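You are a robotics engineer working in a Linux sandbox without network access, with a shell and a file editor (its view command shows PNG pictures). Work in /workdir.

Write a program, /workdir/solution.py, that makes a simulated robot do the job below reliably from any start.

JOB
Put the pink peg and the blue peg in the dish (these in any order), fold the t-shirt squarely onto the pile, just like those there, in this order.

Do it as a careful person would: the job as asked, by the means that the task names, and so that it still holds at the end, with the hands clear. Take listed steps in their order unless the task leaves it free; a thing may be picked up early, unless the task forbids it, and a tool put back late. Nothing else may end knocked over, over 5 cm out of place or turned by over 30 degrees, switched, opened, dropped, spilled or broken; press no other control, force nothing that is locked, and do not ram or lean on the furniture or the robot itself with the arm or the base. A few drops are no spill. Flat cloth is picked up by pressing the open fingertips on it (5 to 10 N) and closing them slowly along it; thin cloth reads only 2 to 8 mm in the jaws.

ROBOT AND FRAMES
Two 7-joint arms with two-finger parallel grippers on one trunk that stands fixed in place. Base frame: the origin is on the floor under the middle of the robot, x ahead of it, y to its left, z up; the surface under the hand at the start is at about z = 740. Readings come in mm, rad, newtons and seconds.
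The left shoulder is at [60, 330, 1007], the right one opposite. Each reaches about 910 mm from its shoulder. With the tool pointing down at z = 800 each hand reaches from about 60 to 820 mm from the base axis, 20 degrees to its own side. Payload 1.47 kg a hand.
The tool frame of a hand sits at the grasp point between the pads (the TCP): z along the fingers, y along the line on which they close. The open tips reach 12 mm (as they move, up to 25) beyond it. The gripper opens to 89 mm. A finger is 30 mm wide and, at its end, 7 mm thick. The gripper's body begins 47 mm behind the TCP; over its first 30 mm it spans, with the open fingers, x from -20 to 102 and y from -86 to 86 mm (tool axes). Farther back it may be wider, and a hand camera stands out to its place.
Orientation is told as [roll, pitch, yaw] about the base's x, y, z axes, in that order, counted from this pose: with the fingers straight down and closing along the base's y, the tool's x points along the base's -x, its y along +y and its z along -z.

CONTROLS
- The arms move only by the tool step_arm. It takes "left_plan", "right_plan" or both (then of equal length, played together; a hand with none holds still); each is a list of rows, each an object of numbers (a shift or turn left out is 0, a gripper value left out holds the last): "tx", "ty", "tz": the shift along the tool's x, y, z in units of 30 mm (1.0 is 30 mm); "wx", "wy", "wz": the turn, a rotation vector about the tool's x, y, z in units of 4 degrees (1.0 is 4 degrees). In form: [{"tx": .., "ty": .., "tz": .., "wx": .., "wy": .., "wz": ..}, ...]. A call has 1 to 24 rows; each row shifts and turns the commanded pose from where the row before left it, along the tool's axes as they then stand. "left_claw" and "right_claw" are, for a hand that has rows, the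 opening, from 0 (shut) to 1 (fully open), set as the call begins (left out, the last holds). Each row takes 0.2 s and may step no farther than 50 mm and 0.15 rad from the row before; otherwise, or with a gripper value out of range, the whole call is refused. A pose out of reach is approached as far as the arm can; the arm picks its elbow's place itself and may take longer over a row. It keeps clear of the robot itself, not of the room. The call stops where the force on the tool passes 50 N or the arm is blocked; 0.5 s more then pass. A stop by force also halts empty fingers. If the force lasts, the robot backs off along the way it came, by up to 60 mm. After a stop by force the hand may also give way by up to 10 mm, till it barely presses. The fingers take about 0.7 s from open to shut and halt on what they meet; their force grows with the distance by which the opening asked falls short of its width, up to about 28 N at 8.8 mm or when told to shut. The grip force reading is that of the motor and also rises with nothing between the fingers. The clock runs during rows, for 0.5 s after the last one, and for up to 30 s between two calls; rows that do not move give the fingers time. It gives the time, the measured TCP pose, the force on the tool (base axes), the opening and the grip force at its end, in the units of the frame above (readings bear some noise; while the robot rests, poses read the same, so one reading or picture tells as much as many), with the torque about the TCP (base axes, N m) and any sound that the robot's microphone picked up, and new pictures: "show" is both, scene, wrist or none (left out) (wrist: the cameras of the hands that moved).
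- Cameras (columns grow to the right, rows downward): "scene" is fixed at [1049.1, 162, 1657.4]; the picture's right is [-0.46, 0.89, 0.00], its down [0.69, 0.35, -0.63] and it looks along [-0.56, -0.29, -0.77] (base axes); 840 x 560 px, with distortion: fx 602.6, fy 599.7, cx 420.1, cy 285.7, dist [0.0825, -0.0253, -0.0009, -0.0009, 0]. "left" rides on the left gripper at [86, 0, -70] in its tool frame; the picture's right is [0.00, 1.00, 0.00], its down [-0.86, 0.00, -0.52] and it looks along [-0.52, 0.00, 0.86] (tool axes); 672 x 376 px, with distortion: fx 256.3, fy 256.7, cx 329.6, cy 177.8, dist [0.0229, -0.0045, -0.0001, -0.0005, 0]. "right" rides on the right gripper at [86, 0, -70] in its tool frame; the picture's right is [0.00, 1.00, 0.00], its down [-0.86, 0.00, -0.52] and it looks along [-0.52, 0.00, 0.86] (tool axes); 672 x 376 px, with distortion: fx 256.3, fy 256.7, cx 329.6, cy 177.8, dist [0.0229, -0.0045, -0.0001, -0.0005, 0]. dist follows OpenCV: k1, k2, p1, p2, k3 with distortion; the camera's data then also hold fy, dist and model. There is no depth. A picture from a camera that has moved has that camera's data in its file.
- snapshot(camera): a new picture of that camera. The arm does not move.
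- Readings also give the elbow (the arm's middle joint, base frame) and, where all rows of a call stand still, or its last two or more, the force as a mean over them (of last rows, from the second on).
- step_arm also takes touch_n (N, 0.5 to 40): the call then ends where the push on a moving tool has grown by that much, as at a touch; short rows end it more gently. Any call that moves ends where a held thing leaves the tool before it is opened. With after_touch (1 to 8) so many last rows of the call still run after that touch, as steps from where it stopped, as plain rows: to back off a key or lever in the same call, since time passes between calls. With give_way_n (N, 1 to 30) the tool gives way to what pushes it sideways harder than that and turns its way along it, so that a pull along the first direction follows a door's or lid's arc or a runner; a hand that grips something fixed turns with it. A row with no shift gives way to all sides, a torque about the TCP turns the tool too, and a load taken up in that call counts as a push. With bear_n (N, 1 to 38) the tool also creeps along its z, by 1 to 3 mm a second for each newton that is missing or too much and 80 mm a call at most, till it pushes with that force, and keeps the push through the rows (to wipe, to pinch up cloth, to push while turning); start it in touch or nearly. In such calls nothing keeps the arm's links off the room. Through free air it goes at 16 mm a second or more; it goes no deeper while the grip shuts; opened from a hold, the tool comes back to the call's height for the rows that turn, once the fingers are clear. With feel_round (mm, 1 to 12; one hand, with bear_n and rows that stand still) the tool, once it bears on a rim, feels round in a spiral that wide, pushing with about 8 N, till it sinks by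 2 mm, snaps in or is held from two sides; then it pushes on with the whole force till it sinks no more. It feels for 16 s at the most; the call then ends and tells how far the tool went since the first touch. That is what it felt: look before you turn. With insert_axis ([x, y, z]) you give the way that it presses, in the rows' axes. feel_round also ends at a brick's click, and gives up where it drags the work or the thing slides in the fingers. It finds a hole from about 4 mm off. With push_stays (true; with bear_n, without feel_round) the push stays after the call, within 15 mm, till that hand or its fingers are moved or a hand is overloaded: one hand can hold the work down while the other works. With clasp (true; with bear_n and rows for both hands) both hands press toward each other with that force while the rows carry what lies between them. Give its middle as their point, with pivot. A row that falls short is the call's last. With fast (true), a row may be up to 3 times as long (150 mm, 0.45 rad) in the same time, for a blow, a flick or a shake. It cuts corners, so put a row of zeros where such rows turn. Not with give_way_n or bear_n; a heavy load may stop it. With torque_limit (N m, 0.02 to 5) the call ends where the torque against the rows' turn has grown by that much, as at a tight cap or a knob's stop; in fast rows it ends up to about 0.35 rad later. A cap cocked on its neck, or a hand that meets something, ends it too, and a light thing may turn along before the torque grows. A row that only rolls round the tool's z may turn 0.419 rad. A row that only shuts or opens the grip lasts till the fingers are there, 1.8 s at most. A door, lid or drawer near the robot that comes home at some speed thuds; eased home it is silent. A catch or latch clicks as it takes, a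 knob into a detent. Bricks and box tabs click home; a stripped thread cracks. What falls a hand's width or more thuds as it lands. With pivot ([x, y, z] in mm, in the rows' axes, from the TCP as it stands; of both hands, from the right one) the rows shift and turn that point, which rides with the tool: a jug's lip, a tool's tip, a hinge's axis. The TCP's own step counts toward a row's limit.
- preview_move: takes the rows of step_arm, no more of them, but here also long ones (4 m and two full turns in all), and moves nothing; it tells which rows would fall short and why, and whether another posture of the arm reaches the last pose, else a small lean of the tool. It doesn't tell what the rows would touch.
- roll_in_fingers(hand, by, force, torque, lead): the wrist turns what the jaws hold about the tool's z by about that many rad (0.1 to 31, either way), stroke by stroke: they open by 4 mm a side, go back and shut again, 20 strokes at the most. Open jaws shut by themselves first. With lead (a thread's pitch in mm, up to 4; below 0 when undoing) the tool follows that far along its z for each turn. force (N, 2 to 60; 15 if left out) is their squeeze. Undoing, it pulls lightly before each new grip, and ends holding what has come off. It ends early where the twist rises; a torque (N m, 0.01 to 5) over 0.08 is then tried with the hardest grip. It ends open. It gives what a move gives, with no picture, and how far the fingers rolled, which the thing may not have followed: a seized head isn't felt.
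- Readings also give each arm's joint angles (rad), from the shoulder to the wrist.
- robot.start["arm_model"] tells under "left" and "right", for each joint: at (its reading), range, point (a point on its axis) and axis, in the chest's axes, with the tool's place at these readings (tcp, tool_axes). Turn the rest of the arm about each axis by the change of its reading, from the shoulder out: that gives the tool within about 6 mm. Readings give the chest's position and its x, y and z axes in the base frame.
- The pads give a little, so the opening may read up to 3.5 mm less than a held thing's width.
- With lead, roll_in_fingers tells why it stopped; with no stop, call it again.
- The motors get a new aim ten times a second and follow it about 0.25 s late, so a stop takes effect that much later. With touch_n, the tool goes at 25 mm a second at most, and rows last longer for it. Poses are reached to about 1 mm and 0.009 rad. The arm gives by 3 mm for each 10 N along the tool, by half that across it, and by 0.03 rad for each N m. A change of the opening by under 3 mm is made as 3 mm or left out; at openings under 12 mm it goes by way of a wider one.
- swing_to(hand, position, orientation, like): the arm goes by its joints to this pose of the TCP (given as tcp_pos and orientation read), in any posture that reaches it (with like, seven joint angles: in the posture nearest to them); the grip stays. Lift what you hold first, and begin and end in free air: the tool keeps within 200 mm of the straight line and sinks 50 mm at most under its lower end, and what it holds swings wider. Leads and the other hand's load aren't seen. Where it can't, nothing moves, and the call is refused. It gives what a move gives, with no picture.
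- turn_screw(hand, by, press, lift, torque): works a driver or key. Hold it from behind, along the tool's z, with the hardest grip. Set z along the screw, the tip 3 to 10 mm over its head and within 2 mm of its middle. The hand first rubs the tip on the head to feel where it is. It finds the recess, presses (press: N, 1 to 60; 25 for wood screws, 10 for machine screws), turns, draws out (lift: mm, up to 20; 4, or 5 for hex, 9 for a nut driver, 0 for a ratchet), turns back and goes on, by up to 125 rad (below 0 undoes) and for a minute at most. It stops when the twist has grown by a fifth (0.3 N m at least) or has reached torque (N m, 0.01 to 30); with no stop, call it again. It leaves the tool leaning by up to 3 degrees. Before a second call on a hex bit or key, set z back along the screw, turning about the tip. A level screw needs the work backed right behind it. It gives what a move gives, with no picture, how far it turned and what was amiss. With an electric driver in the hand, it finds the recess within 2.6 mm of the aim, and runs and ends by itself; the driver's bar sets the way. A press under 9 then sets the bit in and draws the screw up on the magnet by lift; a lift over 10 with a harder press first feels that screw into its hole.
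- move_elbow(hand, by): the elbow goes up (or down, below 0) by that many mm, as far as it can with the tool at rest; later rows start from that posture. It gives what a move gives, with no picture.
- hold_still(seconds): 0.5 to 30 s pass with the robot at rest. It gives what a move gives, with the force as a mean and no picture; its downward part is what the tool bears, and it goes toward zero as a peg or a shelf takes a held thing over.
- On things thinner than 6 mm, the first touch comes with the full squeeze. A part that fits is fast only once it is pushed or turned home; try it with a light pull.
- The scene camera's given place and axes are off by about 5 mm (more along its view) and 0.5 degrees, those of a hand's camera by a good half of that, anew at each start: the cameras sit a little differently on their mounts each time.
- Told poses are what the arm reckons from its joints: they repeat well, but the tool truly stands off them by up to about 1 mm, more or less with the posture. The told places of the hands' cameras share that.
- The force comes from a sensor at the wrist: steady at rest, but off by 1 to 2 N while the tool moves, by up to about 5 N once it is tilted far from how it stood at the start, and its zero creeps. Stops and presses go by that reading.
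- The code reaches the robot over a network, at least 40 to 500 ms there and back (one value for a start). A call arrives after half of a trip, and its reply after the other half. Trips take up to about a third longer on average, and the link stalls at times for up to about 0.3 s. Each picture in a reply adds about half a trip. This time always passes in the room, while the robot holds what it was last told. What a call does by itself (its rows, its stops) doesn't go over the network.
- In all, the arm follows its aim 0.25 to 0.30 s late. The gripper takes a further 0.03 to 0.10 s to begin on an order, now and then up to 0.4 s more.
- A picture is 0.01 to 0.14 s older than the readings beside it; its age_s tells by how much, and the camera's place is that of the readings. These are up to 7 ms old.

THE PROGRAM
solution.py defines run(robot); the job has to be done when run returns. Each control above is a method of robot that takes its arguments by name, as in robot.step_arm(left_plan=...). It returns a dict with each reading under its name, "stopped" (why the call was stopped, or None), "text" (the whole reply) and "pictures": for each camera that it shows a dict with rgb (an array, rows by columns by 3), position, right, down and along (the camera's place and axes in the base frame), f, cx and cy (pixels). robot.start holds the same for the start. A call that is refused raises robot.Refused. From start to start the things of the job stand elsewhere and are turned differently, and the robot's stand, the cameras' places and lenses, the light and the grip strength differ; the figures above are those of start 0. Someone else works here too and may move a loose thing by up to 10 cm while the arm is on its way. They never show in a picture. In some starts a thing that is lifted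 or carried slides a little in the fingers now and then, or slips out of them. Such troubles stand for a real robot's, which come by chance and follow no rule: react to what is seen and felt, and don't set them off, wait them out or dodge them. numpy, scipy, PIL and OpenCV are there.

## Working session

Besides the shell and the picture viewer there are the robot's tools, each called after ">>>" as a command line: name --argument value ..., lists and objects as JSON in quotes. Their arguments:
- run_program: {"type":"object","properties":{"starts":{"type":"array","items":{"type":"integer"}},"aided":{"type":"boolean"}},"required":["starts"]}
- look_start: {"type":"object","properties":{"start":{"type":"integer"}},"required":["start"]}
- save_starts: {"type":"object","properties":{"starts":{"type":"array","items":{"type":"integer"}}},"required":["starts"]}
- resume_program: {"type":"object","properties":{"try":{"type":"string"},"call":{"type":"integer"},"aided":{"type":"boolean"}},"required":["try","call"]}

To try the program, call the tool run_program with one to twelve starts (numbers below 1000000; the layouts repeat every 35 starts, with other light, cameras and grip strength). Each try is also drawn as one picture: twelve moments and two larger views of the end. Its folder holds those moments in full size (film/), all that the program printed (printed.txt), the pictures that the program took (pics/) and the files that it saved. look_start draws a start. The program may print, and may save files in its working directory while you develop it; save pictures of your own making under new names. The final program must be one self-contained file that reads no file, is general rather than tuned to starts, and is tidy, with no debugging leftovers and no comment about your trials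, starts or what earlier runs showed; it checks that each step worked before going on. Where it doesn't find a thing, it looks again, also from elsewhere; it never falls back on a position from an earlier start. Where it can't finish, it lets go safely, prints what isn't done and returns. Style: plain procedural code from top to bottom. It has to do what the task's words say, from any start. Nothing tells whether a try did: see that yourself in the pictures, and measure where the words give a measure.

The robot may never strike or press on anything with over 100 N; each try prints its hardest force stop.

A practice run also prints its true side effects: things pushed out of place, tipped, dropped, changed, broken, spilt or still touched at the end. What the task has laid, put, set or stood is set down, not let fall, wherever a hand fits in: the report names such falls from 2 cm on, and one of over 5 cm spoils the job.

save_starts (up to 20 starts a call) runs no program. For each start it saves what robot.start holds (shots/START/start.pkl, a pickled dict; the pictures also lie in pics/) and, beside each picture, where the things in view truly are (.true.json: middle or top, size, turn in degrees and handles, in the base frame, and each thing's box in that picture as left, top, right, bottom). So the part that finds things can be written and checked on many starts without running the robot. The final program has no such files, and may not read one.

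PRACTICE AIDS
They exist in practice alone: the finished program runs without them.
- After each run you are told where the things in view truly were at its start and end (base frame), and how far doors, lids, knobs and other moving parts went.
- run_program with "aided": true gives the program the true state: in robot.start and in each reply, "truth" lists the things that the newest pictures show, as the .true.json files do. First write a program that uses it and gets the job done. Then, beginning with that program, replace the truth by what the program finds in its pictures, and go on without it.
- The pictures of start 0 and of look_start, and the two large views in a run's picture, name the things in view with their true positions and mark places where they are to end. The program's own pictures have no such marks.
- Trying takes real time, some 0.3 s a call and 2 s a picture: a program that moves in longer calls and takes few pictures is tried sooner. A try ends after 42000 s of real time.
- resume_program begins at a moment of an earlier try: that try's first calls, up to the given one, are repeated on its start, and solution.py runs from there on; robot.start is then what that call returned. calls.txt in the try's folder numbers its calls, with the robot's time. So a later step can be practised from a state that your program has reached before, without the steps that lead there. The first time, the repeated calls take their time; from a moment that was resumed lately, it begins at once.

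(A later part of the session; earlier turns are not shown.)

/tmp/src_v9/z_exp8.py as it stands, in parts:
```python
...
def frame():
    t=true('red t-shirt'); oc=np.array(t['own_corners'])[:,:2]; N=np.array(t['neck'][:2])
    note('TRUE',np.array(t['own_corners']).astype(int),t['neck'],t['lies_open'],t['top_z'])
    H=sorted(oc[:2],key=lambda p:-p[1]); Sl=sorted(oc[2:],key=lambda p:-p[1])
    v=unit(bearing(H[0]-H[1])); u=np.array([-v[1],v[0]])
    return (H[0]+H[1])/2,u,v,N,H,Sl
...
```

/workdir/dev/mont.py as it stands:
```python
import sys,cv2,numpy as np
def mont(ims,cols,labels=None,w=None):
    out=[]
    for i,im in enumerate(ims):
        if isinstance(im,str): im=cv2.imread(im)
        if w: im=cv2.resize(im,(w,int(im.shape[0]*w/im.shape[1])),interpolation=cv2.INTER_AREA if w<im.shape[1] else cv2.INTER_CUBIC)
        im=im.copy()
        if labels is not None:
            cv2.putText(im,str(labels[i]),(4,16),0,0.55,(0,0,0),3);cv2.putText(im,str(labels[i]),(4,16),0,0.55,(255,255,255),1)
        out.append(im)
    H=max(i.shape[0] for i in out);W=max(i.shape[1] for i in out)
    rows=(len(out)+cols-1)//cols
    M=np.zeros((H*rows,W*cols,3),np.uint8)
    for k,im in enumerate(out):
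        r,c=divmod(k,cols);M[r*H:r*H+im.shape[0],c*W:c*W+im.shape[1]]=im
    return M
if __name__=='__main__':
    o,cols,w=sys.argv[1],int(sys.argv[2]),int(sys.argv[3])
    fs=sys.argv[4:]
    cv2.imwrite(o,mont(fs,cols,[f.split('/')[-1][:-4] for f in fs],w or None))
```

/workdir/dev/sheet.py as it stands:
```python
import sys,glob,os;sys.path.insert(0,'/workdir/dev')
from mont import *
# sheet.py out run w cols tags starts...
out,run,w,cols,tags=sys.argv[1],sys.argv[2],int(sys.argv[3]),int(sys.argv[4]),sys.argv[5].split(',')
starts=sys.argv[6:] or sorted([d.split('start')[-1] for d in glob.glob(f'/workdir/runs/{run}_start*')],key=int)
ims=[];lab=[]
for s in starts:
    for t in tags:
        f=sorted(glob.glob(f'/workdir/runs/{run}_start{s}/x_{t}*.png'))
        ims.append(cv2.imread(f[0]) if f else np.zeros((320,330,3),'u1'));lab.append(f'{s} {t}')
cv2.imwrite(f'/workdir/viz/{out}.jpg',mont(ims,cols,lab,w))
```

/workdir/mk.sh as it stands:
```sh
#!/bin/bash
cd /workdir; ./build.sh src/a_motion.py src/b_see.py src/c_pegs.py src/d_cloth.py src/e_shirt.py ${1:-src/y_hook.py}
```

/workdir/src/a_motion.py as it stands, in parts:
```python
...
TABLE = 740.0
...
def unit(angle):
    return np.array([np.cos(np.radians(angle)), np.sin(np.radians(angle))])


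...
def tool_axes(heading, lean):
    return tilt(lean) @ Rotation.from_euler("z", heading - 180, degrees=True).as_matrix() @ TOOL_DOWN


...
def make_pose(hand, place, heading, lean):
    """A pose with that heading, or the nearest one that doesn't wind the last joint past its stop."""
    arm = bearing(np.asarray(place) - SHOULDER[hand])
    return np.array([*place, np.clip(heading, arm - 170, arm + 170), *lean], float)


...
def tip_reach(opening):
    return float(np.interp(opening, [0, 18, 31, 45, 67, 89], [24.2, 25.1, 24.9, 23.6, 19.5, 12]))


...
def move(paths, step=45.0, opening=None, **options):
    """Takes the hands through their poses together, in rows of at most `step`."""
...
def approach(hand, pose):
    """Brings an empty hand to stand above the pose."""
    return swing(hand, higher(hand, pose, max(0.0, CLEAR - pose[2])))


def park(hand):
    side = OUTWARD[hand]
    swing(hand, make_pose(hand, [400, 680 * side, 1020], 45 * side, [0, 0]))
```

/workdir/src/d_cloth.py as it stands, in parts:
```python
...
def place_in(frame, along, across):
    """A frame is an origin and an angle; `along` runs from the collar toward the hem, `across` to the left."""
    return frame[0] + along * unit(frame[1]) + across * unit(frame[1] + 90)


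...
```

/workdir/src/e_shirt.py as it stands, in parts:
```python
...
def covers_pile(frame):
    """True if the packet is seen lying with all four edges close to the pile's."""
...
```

View /workdir/viz/a.jpg

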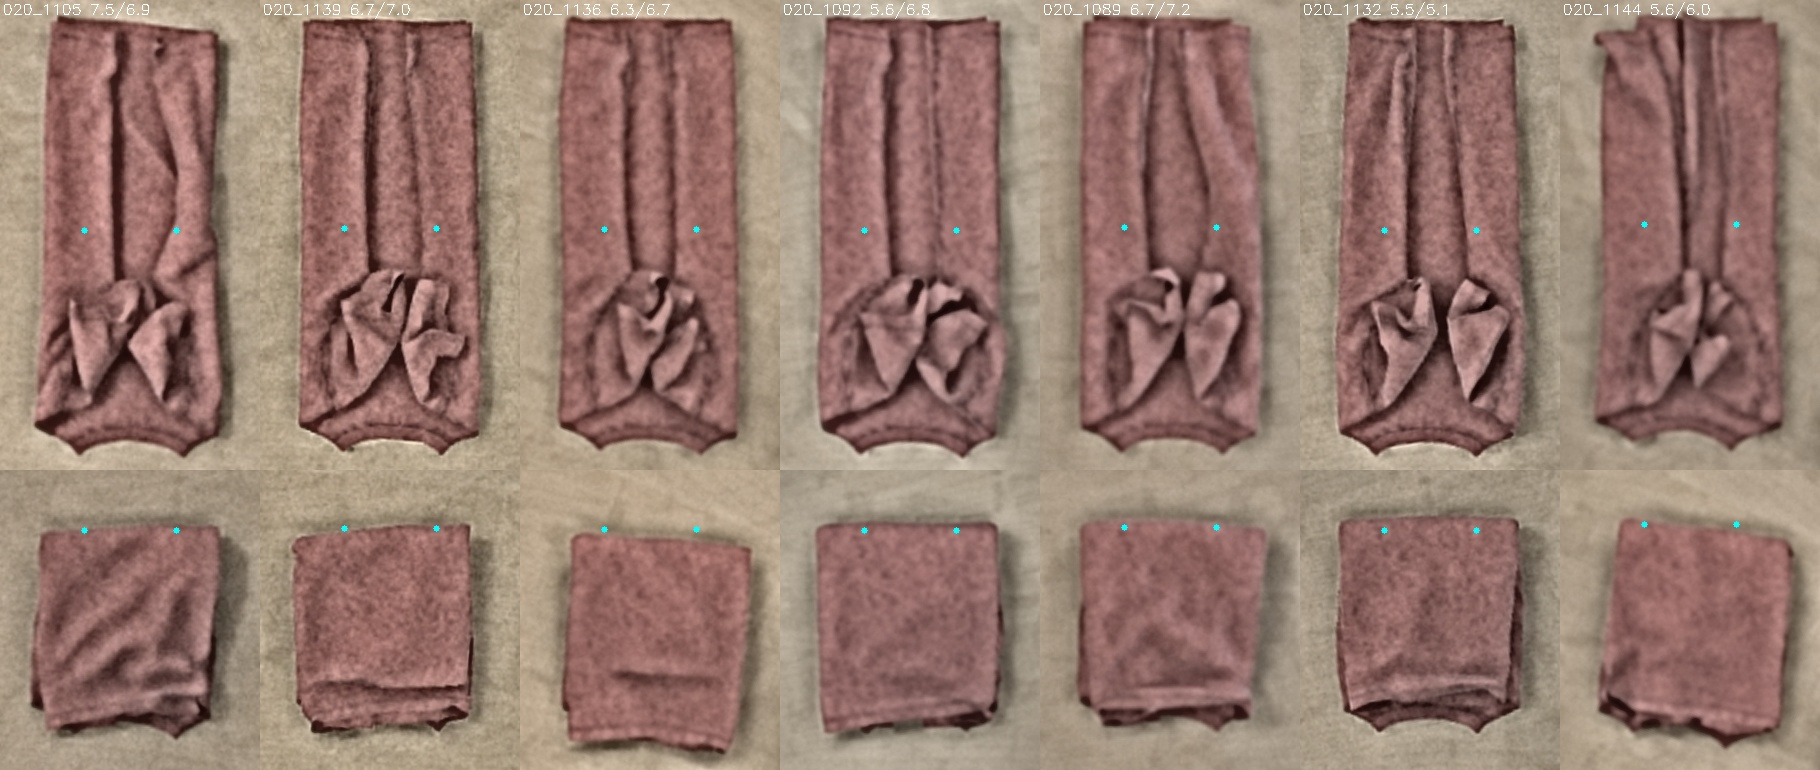

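```bash
cd /workdir; grep -E "^(SIDE|HELD|FLAT)" runs/020_start1105/log.txt runs/020_start1089/log.txt runs/020_start1144/log.txt | cut -c14-200; grep -E "^PACKET" runs/019_start1064/log.txt; rm -f viz/a.jpg; python dev/sheet.py a 020 330 5 flat,sider2,sider3,sidel2,sidel3 1105 1089 1144
```

```text
t1105/log.txt:FLAT [608.3, 19.3] -4.6 299.7 [317.4, 317.4, 317.4, 317.4, 319.4, 317.1, 315.2, 307.3]
t1105/log.txt:FLAT [702.0, 44.0] 0.0 434.0 [322.0, 322.0, 324.0, 326.0, 326.0, 324.0, 324.0, 324.0]
t1105/log.txt:HELD -1 [108, 108, 108, 106, 106, 107, 107, 105, 103, 103, 103, 101, 100]
t1105/log.txt:SIDE -1 2 True [-61.9, 183.4] [491.0, 40.2] 0.3 [126, 184, 202, 163, 165, 165, 160] [91, 93, 85, 84, 98, 116, 143] 777.0
t1105/log.txt:SIDE -1 3 True [178.3, 136.9] [491.0, 40.2] 0.3 [124, 184, 202, 163, 165, 163, 160] [91, 93, 87, 88, 82, 86, 85] 776.0
t1105/log.txt:HELD 1 [94, 92, 94, 96, 98, 96, 96, 96, 96, 96, 96, 94, 96]
t1105/log.txt:SIDE 1 2 True [-59.3, 193.7] [491.0, 40.2] 0.3 [94, 90, 86, 85, 85, 109, 130] [91, 93, 89, 88, 82, 86, 85] 774.0
t1105/log.txt:SIDE 1 3 True [163.0, 132.8] [491.0, 40.2] -0.6 [92, 88, 85, 85, 86, 86, 83] [93, 95, 90, 88, 81, 85, 86] 774.0
t1089/log.txt:FLAT [634.6, 16.2] -10.8 305.6 [315.4, 316.5, 315.8, 316.1, 318.1, 316.1, 311.8, 307.5]
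t1089/log.txt:FLAT [700.0, 61.0] 0.0 426.0 [320.0, 318.0, 318.0, 318.0, 314.0, 314.0, 312.0, 310.0]
t1089/log.txt:HELD -1 [91, 91, 91, 91, 90, 90, 92, 92, 90, 90, 92, 92, 92]
t1089/log.txt:SIDE -1 2 True [-93.5, 173.4] [489.0, 59.1] 0.5 [118, 185, 197, 160, 160, 157, 155] [87, 90, 90, 97, 105, 134, 154] 776.0
t1089/log.txt:SIDE -1 3 True [174.5, 149.3] [489.0, 59.1] 0.5 [118, 184, 197, 160, 160, 157, 157] [87, 90, 90, 87, 87, 82, 76] 773.0
t1089/log.txt:HELD 1 [92, 92, 92, 92, 92, 91, 91, 91, 91, 89, 89, 89, 89]
t1089/log.txt:SIDE 1 2 True [-81.5, 193.3] [489.0, 59.1] 0.6 [94, 94, 91, 92, 94, 115, 147] [83, 85, 88, 87, 87, 80, 74] 774.0
t1089/log.txt:SIDE 1 3 True [176.5, 141.7] [489.0, 59.1] -0.9 [89, 90, 89, 90, 91, 90, 91] [88, 89, 90, 87, 86, 81, 76] 774.0
t1144/log.txt:FLAT [592.0, 68.9] 2.0 304.6 [352.2, 312.4, 312.4, 312.3, 314.3, 316.3, 314.3, 310.3]
t1144/log.txt:FLAT [706.0, 73.0] 25.1 425.8 [319.5, 317.6, 318.6, 317.6, 317.6, 317.6, 316.8, 316.8]
t1144/log.txt:HELD -1 [108, 108, 108, 108, 108, 107, 107, 105, 104, 104, 102, 102, 102]
t1144/log.txt:SIDE -1 2 True [-81.7, 165.4] [517.0, -19.1] 26.0 [112, 188, 201, 162, 162, 160, 157] [102, 100, 95, 89, 98, 129, 152] 782.0
t1144/log.txt:SIDE -1 3 True [170.9, 147.5] [517.2, -19.5] 25.6 [113, 188, 202, 162, 162, 160, 158] [103, 100, 97, 94, 95, 96, 94] 782.0
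t1144/log.txt:HELD 1 [96, 96, 96, 96, 95, 94, 95, 95, 94, 94, 94, 94, 95]
t1144/log.txt:SIDE 1 2 True [-56.4, 195.6] [517.8, -20.9] 26.5 [88, 85, 83, 84, 83, 112, 131] [99, 97, 95, 94, 95, 96, 92] 781.0
t1144/log.txt:SIDE 1 3 True [165.7, 136.9] [518.6, -22.3] 24.1 [86, 84, 80, 81, 81, 83, 79] [102, 101, 97, 94, 95, 96, 96] 782.0
PACKET [492.1, -187.6] 10.6 221.6 [181.2, 185.5, 185.5, 183.6, 183.2] PILE [381.3, -450.9] -10.1 [381.0, -456.0, 771.0] -102.0 slant 62.5
```

View /workdir/viz/a.jpg

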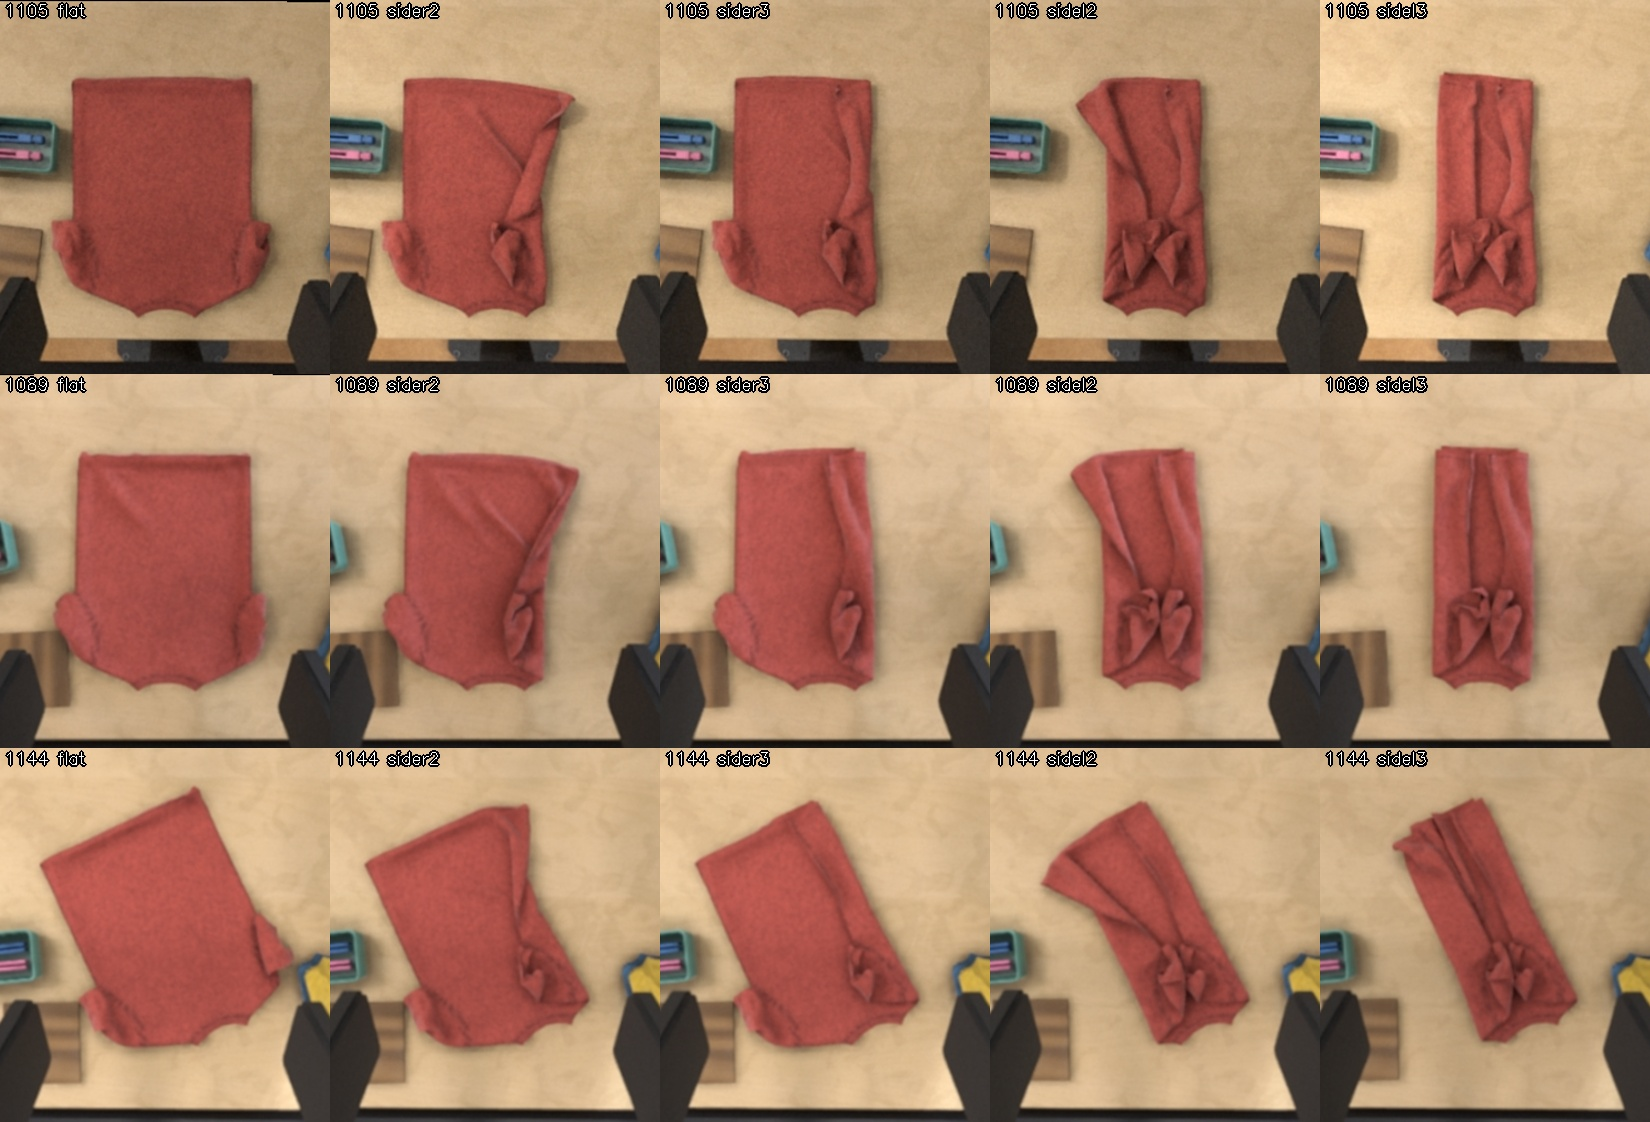

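```bash
cd /workdir; tail -9 runs/020_start1105/calls.txt | cut -c1-150; grep -E "^PACKET" runs/020_start1105/log.txt runs/020_start1136/log.txt; tail -8 runs/020_start1136/calls.txt | cut -c1-150; sed -n '189,193p' runs/020_start1139/calls.txt | cut -c1-400; grep -E "^END" runs/020_start1105/log.txt runs/020_start1136/log.txt runs/020_start1092/log.txt runs/020_start1132/log.txt
```

```text
199 331.9 s snapshot
200 335.3 s step_arm
201 336.5 s step_arm
202 338.2 s step_arm
203 342.0 s swing_to
204 344.8 s swing_to
205 346.2 s step_arm
206 346.2 s snapshot
207 349.1 s swing_to
runs/020_start1105/log.txt:PACKET [491.3, 41.6] -4.1 214.3 [184.7, 188.7, 182.7, 186.5, 184.5] PILE [427.0, -370.0] -26.6 [430.0, -371.0, 771.0] -117.0 slant 57.5
runs/020_start1105/log.txt:PACKET [491.3, 40.8] -3.9 214.5 [186.7, 186.7, 182.7, 182.8, 182.7] PILE [427.4, -370.2] -26.6 [430.0, -371.0, 771.0] -117.0 slant 57.5
runs/020_start1136/log.txt:PACKET [527.2, 24.1] 17.5 215.0 [179.7, 183.5, 185.3, 185.3, 186.0] PILE [355.7, -293.4] 6.1 [361.0, -293.0, 771.0] -85.0 slant 15.0
179 363.4 s step_arm
180 364.9 s step_arm
181 367.0 s step_arm
182 372.5 s swing_to
183 374.7 s swing_to
184 376.3 s step_arm
185 376.6 s snapshot
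186 379.5 s swing_to
189 391.9 s swing_to
190 393.5 s step_arm
191 398.6 s step_arm
192 400.8 s step_arm
193 403.3 s swing_to
runs/020_start1105/log.txt:END [-123.0, -106.9] [118.5, 94.4] [-85, -87, -94, -97, -102, -106, -97, -79] [91, 93, 93, 92, 91, 92, 93, 94] 824.0 [430.0, -371.0, 771.0] -117.0
runs/020_start1136/log.txt:END [-113.7, -97.7] [115.1, 100.8] [-88, -90, -89, -91, -91, -95, -95, -97] [84, 88, 90, 94, 96, 97, 99, 99] 820.0 [361.0, -293.0, 771.0] -85.0
runs/020_start1092/log.txt:END [-122.1, -92.8] [114.3, 94.6] [-84, -85, -91, -91, -92, -92, -91, -88] [87, 85, 87, 89, 91, 94, 91, 77] 821.0 [449.0, -283.0, 771.0] -101.0
runs/020_start1132/log.txt:END [-111.5, -84.2] [126.9, 110.0] [-78, -79, -79, -81, -82, -83, -83, -83] [97, 99, 100, 102, 105, 107, 110, 108] 819.0 [431.0, -332.0, 771.0] -98.0
```

View /workdir/runs/020_start1139/film.png

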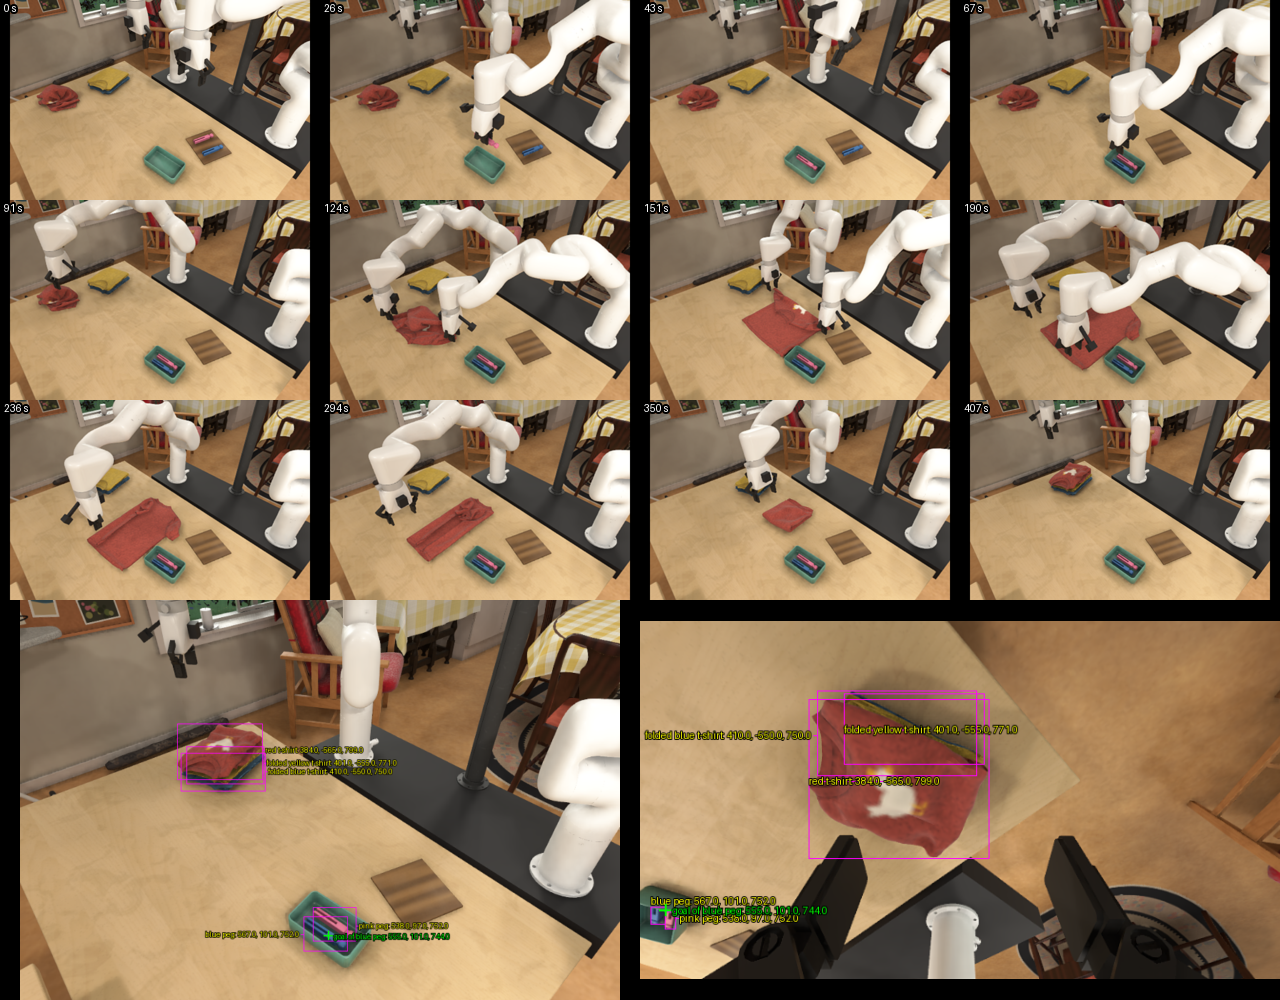

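```bash
cd /workdir; cp -r src /tmp/src_v10; cat > src/z_tuck.py <<'EOF'
def push_side(frame, side, along, begin, end, height, opening, slant=20):
    heading, lean = frame[1] + 90 * side, -side * slant * unit(frame[1] + 90)

    def pose(out, up):
        tips = np.array([*place_in(frame, along, side * (out + 10)), TABLE + height + up])
        return make_pose("right", tips - tool_axes(heading, lean)[:, 2] * tip_reach(opening), heading, lean)

    park("left")
    approach("right", pose(begin + 35, 0))
    move({"right": pose(begin + 35, 35)}, opening=opening)
    move({"right": [pose(begin + 35, 0), pose(end, 0)]}, step=8, touch_n=15)
    move({"right": [pose(end + 30, 4), pose(end + 45, 130)]}, step=30)


def dev_hook(robot):
    goal = np.array([427.4, -370.2]), -26.6
    push_side(goal, -1, 15, 106, 86, 40, 40)
    covers_pile(goal)
    park("right")
    return True
EOF
./mk.sh src/z_tuck.py
```

```text
built
```

>>> resume_program --try "020_start1105" --call 206 --aided true

```text
start 1105: the program ran to its end; ended at 363 s after 8 calls; force stops 0; side effects: none; picture: runs/021_start1105/film.png
truly, at the start (base frame, mm): pink peg middle [398.0, 335.0, 754.0], turned 83.0 degrees; line dish top [579.0, 305.0, 744.0], turned -94.0 degrees; blue peg middle [329.0, 344.0, 754.0], turned 83.0 degrees; red t-shirt middle [735.0, -440.0, 772.0], its own corners (two of the hem, then the upper outer ends) [[661.0, -469.0, 741.0], [728.0, -439.0, 741.0], [813.0, -518.0, 741.0], [659.0, -384.0, 741.0]], the middle of its top edge [822.0, -435.0, 745.0], 21% lying open; wooden mat middle [364.0, 340.0, 743.0], turned 83.0 degrees; folded yellow t-shirt middle [430.0, -371.0, 771.0], turned -117.0 degrees; dish middle [579.0, 305.0,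 760.0], turned -94.0 degrees; folded blue t-shirt middle [439.0, -368.0, 750.0], turned -120.0 degrees
truly, at the end (base frame, mm): pink peg middle [564.0, 310.0, 752.0], turned 86.0 degrees; line dish top [579.0, 305.0, 744.0], turned -94.0 degrees; blue peg middle [594.0, 306.0, 752.0], turned 87.0 degrees; red t-shirt middle [412.0, -361.0, 796.0], its own corners (two of the hem, then the upper outer ends) [[475.0, -375.0, 788.0], [428.0, -464.0, 793.0], [397.0, -400.0, 787.0], [457.0, -324.0, 793.0]], the middle of its top edge [525.0, -418.0, 783.0], 29% lying open; folded yellow t-shirt middle [430.0, -371.0, 771.0], turned -117.0 degrees; folded blue t-shirt middle [439.0, -368.0, 750.0], turned -120.0 degrees; wooden mat middle [364.0, 340.0, 743.0], turned 83.0 degrees
```

```bash
cd /workdir; cat runs/021_start1105/log.txt | cut -c1-200; cat > dev/cmp.py <<'EOF'
import sys,glob,cv2,numpy as np
rows=[]
for d in sys.argv[1:]:
    d='runs/'+d.replace('_','_start')
    p=sorted(glob.glob(d+'/pics/*right.png')+glob.glob(d+'/pics/*left.png'))[-1]
    im=cv2.imread(p); r=im.astype(int); m=((r[...,2]-r[...,1]>55)&(r[...,1]-r[...,0]<25)).astype('u1'); ys,xs=np.nonzero(m); cy,cx=int(np.median(ys)),int(np.median(xs))
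    im=cv2.copyMakeBorder(im,110,110,110,110,0); t=cv2.resize(im[cy:cy+220,cx:cx+220],(480,480),interpolation=cv2.INTER_CUBIC)
    cv2.putText(t,d[5:],(2,14),0,0.5,(255,255,255),1); rows.append(t)
while len(rows)>4 and len(rows)%4: rows.append(rows[0]*0)
cv2.imwrite('viz/a.jpg',np.vstack([np.hstack(rows[i:i+4]) for i in range(0,len(rows),4)]))
EOF
rm -f viz/a.jpg; python dev/cmp.py 020_1105 021_1105
```

```text
#1 swin t=348.5 real=4  
#2 step t=350.0 real=2 r [369, -519, 837, -117, 9, 18] F[-0.9, -0.4, -1.3] w39.6  
#3 step t=354.2 real=26 r [395, -469, 803, -116, 9, 18] F[-0.7, -0.3, -1.4] w39.6  
#4 step t=356.2 real=15 r [373, -510, 932, -117, 9, 18] F[-1.4, -0.3, -1.5] w39.6  
#5 swin t=358.5 real=4  
#6 step t=359.7 real=2 r [363, -371, 1140, 0, 31, 0] F[-1.0, -1.1, -1.5] w88.8  
#7 snap t=359.7 real=1  PIC
LOOK pile 1 [[475, -375, 788], [428, -464, 793], [397, -400, 787], [457, -324, 793]] [525, -418, 783] 0.3 824.0
END [-123.9, -103.3] [118.5, 89.0] [-90, -93, -97, -93, -97, -102, -90, -83] [86, 88, 88, 88, 87, 88, 89, 89] 824.0 [430.0, -371.0, 771.0] -117.0
#8 swin t=362.6 real=5  
```

View /workdir/viz/a.jpg

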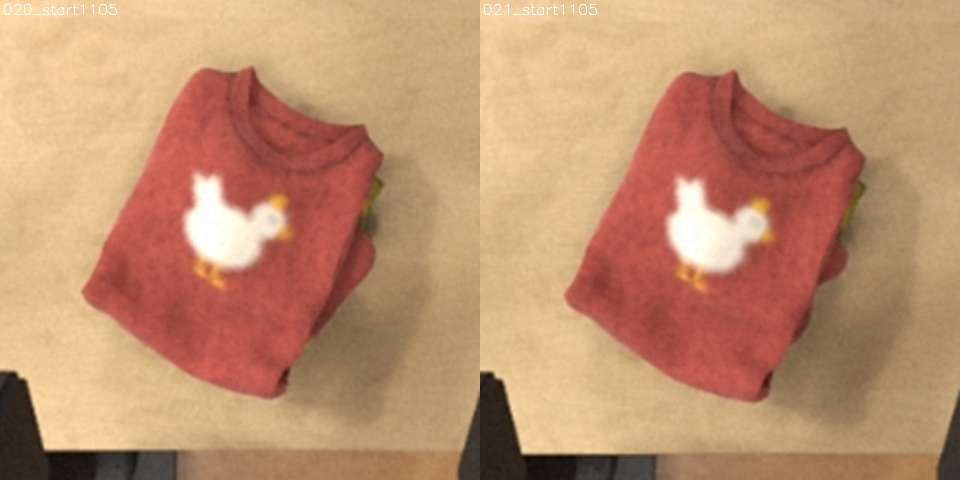

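```bash
cd /workdir; sed -i 's/push_side(goal, -1, 15, 106, 86, 40, 40)/push_side(goal, -1, 18, 106, 72, 42, 36, 30)/' src/z_tuck.py; ./mk.sh src/z_tuck.py
```

```text
built
```

>>> resume_program --try "020_start1105" --call 206 --aided true

```text
start 1105: the program ran to its end; ended at 363 s after 8 calls; force stops 0; side effects: none; picture: runs/022_start1105/film.png
truly, at the start (base frame, mm): pink peg middle [398.0, 335.0, 754.0], turned 83.0 degrees; line dish top [579.0, 305.0, 744.0], turned -94.0 degrees; blue peg middle [329.0, 344.0, 754.0], turned 83.0 degrees; red t-shirt middle [735.0, -440.0, 772.0], its own corners (two of the hem, then the upper outer ends) [[661.0, -469.0, 741.0], [728.0, -439.0, 741.0], [813.0, -518.0, 741.0], [659.0, -384.0, 741.0]], the middle of its top edge [822.0, -435.0, 745.0], 21% lying open; wooden mat middle [364.0, 340.0, 743.0], turned 83.0 degrees; folded yellow t-shirt middle [430.0, -371.0, 771.0], turned -117.0 degrees; dish middle [579.0, 305.0, 760.0], turned -94.0 degrees; folded blue t-shirt middle [439.0, -368.0, 750.0], turned -120.0 degrees
truly, at the end (base frame, mm): pink peg middle [564.0, 310.0, 752.0], turned 86.0 degrees; line dish top [579.0, 305.0, 744.0], turned -94.0 degrees; blue peg middle [594.0, 306.0, 752.0], turned 87.0 degrees; red t-shirt middle [413.0, -358.0, 796.0], its own corners (two of the hem, then the upper outer ends) [[476.0, -370.0, 788.0], [428.0, -458.0, 792.0], [399.0, -397.0, 787.0], [457.0, -320.0, 793.0]], the middle of its top edge [527.0, -413.0, 783.0], 28% lying open; folded yellow t-shirt middle [431.0, -368.0, 771.0], turned -116.0 degrees; folded blue t-shirt middle [440.0, -364.0, 750.0], turned -119.0 degrees; wooden mat middle [364.0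, 340.0, 743.0], turned 83.0 degrees
```

```bash
cd /workdir; cat runs/022_start1105/log.txt | cut -c1-200; rm -f viz/a.jpg; python dev/cmp.py 020_1105 021_1105 022_1105
```

```text
#1 swin t=349.1 real=5  
#2 step t=350.6 real=2 r [370, -523, 838, -117, 13, 27] F[-1.1, -0.5, -1.8] w35.7  
#3 step t=355.2 real=38 r [402, -463, 804, -117, 14, 27] F[-1.4, -1.3, -0.8] w35.7  
#4 step t=357.2 real=18 r [381, -503, 933, -117, 14, 27] F[-1.0, -0.5, -1.6] w35.7  
#5 swin t=359.3 real=3  
#6 step t=360.5 real=2 r [362, -369, 1140, 0, 31, 0] F[-0.9, -0.8, -1.5] w88.8  
#7 snap t=360.5 real=1  PIC
LOOK pile 1 [[476, -370, 788], [428, -458, 792], [399, -397, 787], [457, -320, 793]] [527, -413, 783] 0.3 824.0
END [-123.9, -100.6] [117.6, 94.4] [-88, -89, -94, -89, -88, -100, -83, -78] [88, 91, 91, 91, 90, 91, 93, 94] 824.0 [431.0, -368.0, 771.0] -116.0
#8 swin t=362.8 real=4  
```

View /workdir/viz/a.jpg

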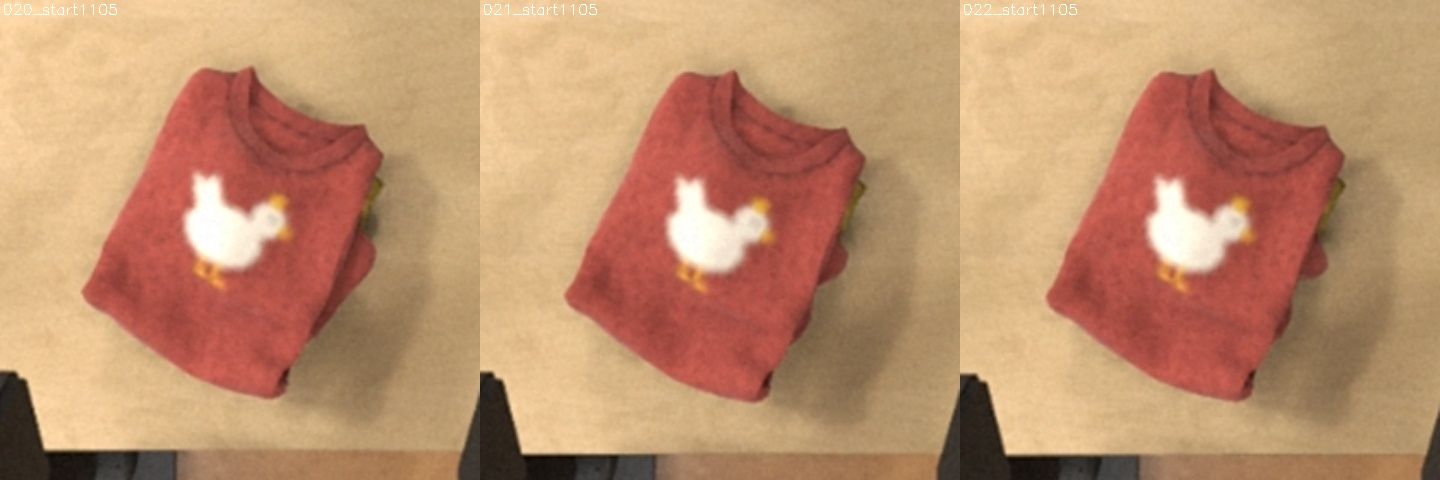

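```bash
cd /workdir; cat > src/z_tuck.py <<'EOF'
def push_side(frame, side, along, begin, end, height, opening, slant=20):
    heading, lean = frame[1], -side * slant * unit(frame[1] + 90)

    def pose(out, up):
        tips = np.array([*place_in(frame, along, side * (out + 7)), TABLE + height + up])
        return make_pose("right", tips - tool_axes(heading, lean)[:, 2] * tip_reach(opening), heading, lean)

    park("left")
    approach("right", pose(begin + 35, 0))
    move({"right": pose(begin + 35, 35)}, opening=opening)
    move({"right": [pose(begin + 35, 0), pose(end, 0)]}, step=8, touch_n=15)
    move({"right": [pose(end + 30, 4), pose(end + 45, 130)]}, step=30)


def dev_hook(robot):
    goal = np.array([427.4, -370.2]), -26.6
    push_side(goal, -1, 18, 106, 76, 40, 0, 25)
    covers_pile(goal)
    park("right")
    return True
EOF
./mk.sh src/z_tuck.py
```

```text
built
```

>>> resume_program --try "020_start1105" --call 206 --aided true

```text
start 1105: the program ran to its end; ended at 361 s after 8 calls; force stops 0; side effects: none; picture: runs/023_start1105/film.png
truly, at the start (base frame, mm): pink peg middle [398.0, 335.0, 754.0], turned 83.0 degrees; line dish top [579.0, 305.0, 744.0], turned -94.0 degrees; blue peg middle [329.0, 344.0, 754.0], turned 83.0 degrees; red t-shirt middle [735.0, -440.0, 772.0], its own corners (two of the hem, then the upper outer ends) [[661.0, -469.0, 741.0], [728.0, -439.0, 741.0], [813.0, -518.0, 741.0], [659.0, -384.0, 741.0]], the middle of its top edge [822.0, -435.0, 745.0], 21% lying open; wooden mat middle [364.0, 340.0, 743.0], turned 83.0 degrees; folded yellow t-shirt middle [430.0, -371.0, 771.0], turned -117.0 degrees; dish middle [579.0, 305.0, 760.0], turned -94.0 degrees; folded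 blue t-shirt middle [439.0, -368.0, 750.0], turned -120.0 degrees
truly, at the end (base frame, mm): pink peg middle [564.0, 310.0, 752.0], turned 86.0 degrees; line dish top [579.0, 305.0, 744.0], turned -94.0 degrees; blue peg middle [594.0, 306.0, 752.0], turned 87.0 degrees; red t-shirt middle [413.0, -349.0, 796.0], its own corners (two of the hem, then the upper outer ends) [[476.0, -360.0, 787.0], [437.0, -452.0, 794.0], [401.0, -389.0, 787.0], [456.0, -309.0, 793.0]], the middle of its top edge [530.0, -401.0, 783.0], 29% lying open; folded yellow t-shirt middle [431.0, -359.0, 771.0], turned -114.0 degrees; folded blue t-shirt middle [439.0, -365.0, 750.0], turned -120.0 degrees; wooden mat middle [364.0, 340.0, 743.0], turned 83.0 degrees
```

```bash
cd /workdir; cat runs/023_start1105/log.txt | cut -c1-200; rm -f viz/a.jpg; python dev/cmp.py 020_1105 021_1105 023_1105
```

```text
#1 swin t=348.0 real=2  
#2 step t=349.0 real=2 r [372, -520, 838, -26, 11, 22] F[-0.7, -0.7, -1.0] w0.0  
#3 step t=353.6 real=29 r [401, -461, 801, -26, 11, 22] F[-1.5, -0.7, -0.2] w0.0  
#4 step t=355.7 real=13 r [382, -502, 933, -27, 11, 22] F[-0.9, 0.0, -1.3] w0.0  
#5 swin t=357.3 real=3  
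#6 step t=358.7 real=2 r [363, -370, 1140, 0, 31, 0] F[-1.2, -1.0, -1.7] w88.8  
#7 snap t=358.7 real=1  PIC
LOOK pile 1 [[476, -360, 787], [437, -452, 794], [401, -389, 787], [456, -309, 793]] [530, -401, 783] 0.3 824.0
END [-126.6, -90.8] [116.7, 105.1] [-81, -83, -89, -90, -88, -85, -86, -67] [96, 98, 98, 98, 99, 101, 104, 105] 824.0 [431.0, -359.0, 771.0] -114.0
#8 swin t=360.9 real=3  
```

View /workdir/viz/a.jpg

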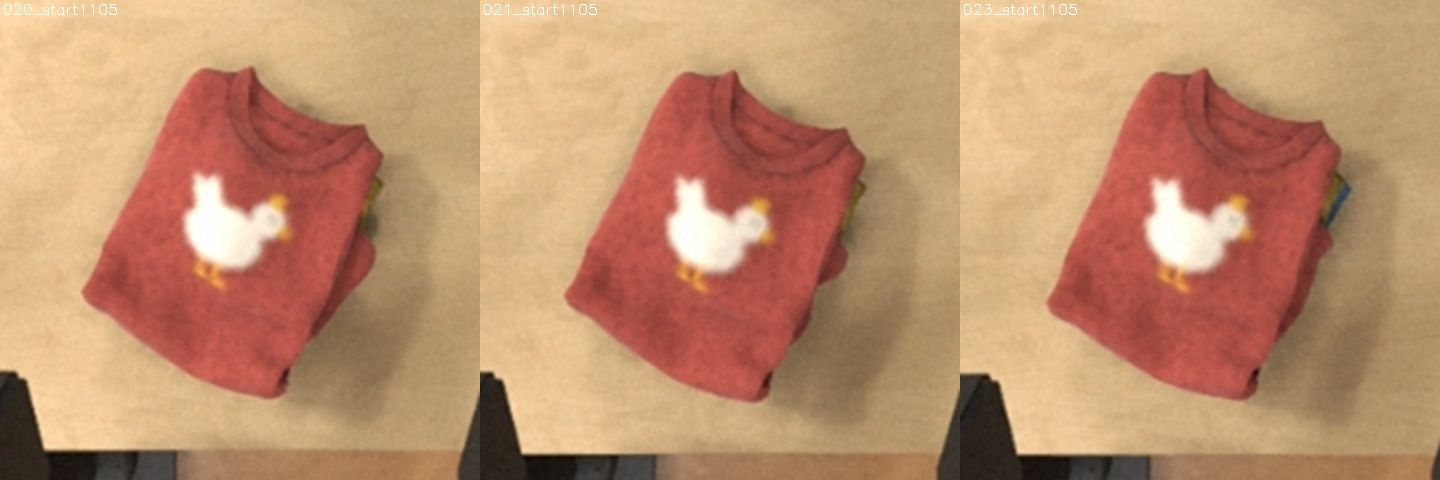

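```bash
cd /workdir; sed -i 's/push_side(goal, -1, 18, 106, 76, 40, 0, 25)/push_side(goal, -1, 18, 106, 72, 47, 0, 30)/' src/z_tuck.py; ./mk.sh src/z_tuck.py
```

```text
built
```

>>> resume_program --try "020_start1105" --call 206 --aided true

```text
start 1105: the program ran to its end; ended at 362 s after 8 calls; force stops 0; side effects: none; picture: runs/024_start1105/film.png
truly, at the start (base frame, mm): pink peg middle [398.0, 335.0, 754.0], turned 83.0 degrees; line dish top [579.0, 305.0, 744.0], turned -94.0 degrees; blue peg middle [329.0, 344.0, 754.0], turned 83.0 degrees; red t-shirt middle [735.0, -440.0, 772.0], its own corners (two of the hem, then the upper outer ends) [[661.0, -469.0, 741.0], [728.0, -439.0, 741.0], [813.0, -518.0, 741.0], [659.0, -384.0, 741.0]], the middle of its top edge [822.0, -435.0, 745.0], 21% lying open; wooden mat middle [364.0, 340.0, 743.0], turned 83.0 degrees; folded yellow t-shirt middle [430.0, -371.0, 771.0], turned -117.0 degrees; dish middle [579.0, 305.0, 760.0], turned -94.0 degrees; folded blue t-shirt middle [439.0, -368.0, 750.0], turned -120.0 degrees
truly, at the end (base frame, mm): pink peg middle [564.0, 310.0, 752.0], turned 86.0 degrees; line dish top [579.0, 305.0, 744.0], turned -94.0 degrees; blue peg middle [594.0, 306.0, 752.0], turned 87.0 degrees; red t-shirt middle [412.0, -361.0, 797.0], its own corners (two of the hem, then the upper outer ends) [[475.0, -375.0, 788.0], [431.0, -461.0, 797.0], [398.0, -400.0, 786.0], [457.0, -324.0, 793.0]], the middle of its top edge [525.0, -418.0, 783.0], 28% lying open; folded yellow t-shirt middle [430.0, -371.0, 771.0], turned -117.0 degrees; folded blue t-shirt middle [439.0, -368.0, 750.0], turned -120.0 degrees; wooden mat middle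 [364.0, 340.0, 743.0], turned 83.0 degrees
```

```bash
cd /workdir; cat runs/024_start1105/log.txt | cut -c1-200; rm -f viz/a.jpg; python dev/cmp.py 020_1105 023_1105 024_1105
```

```text
#1 swin t=348.8 real=5  
#2 step t=350.3 real=3 r [371, -522, 843, -27, 13, 27] F[-1.0, -0.4, -1.5] w0.0  
#3 step t=355.1 real=38 r [403, -460, 808, -27, 13, 27] F[-1.2, -0.4, -1.1] w0.0  
#4 step t=357.1 real=15 r [383, -500, 938, -27, 13, 27] F[-1.4, -0.3, -1.7] w0.0  
#5 swin t=358.7 real=3  
#6 step t=360.1 real=2 r [362, -370, 1140, 0, 31, 0] F[-0.9, -1.0, -1.4] w88.8  
#7 snap t=360.1 real=1  PIC
LOOK pile 1 [[475, -375, 788], [431, -461, 797], [398, -400, 786], [457, -324, 793]] [525, -418, 783] 0.3 824.0
END [-123.0, -99.7] [118.5, 89.0] [-90, -93, -98, -97, -89, -91, -92, -82] [87, 88, 88, 88, 87, 88, 89, 89] 824.0 [430.0, -371.0, 771.0] -117.0
#8 swin t=362.3 real=3  
```

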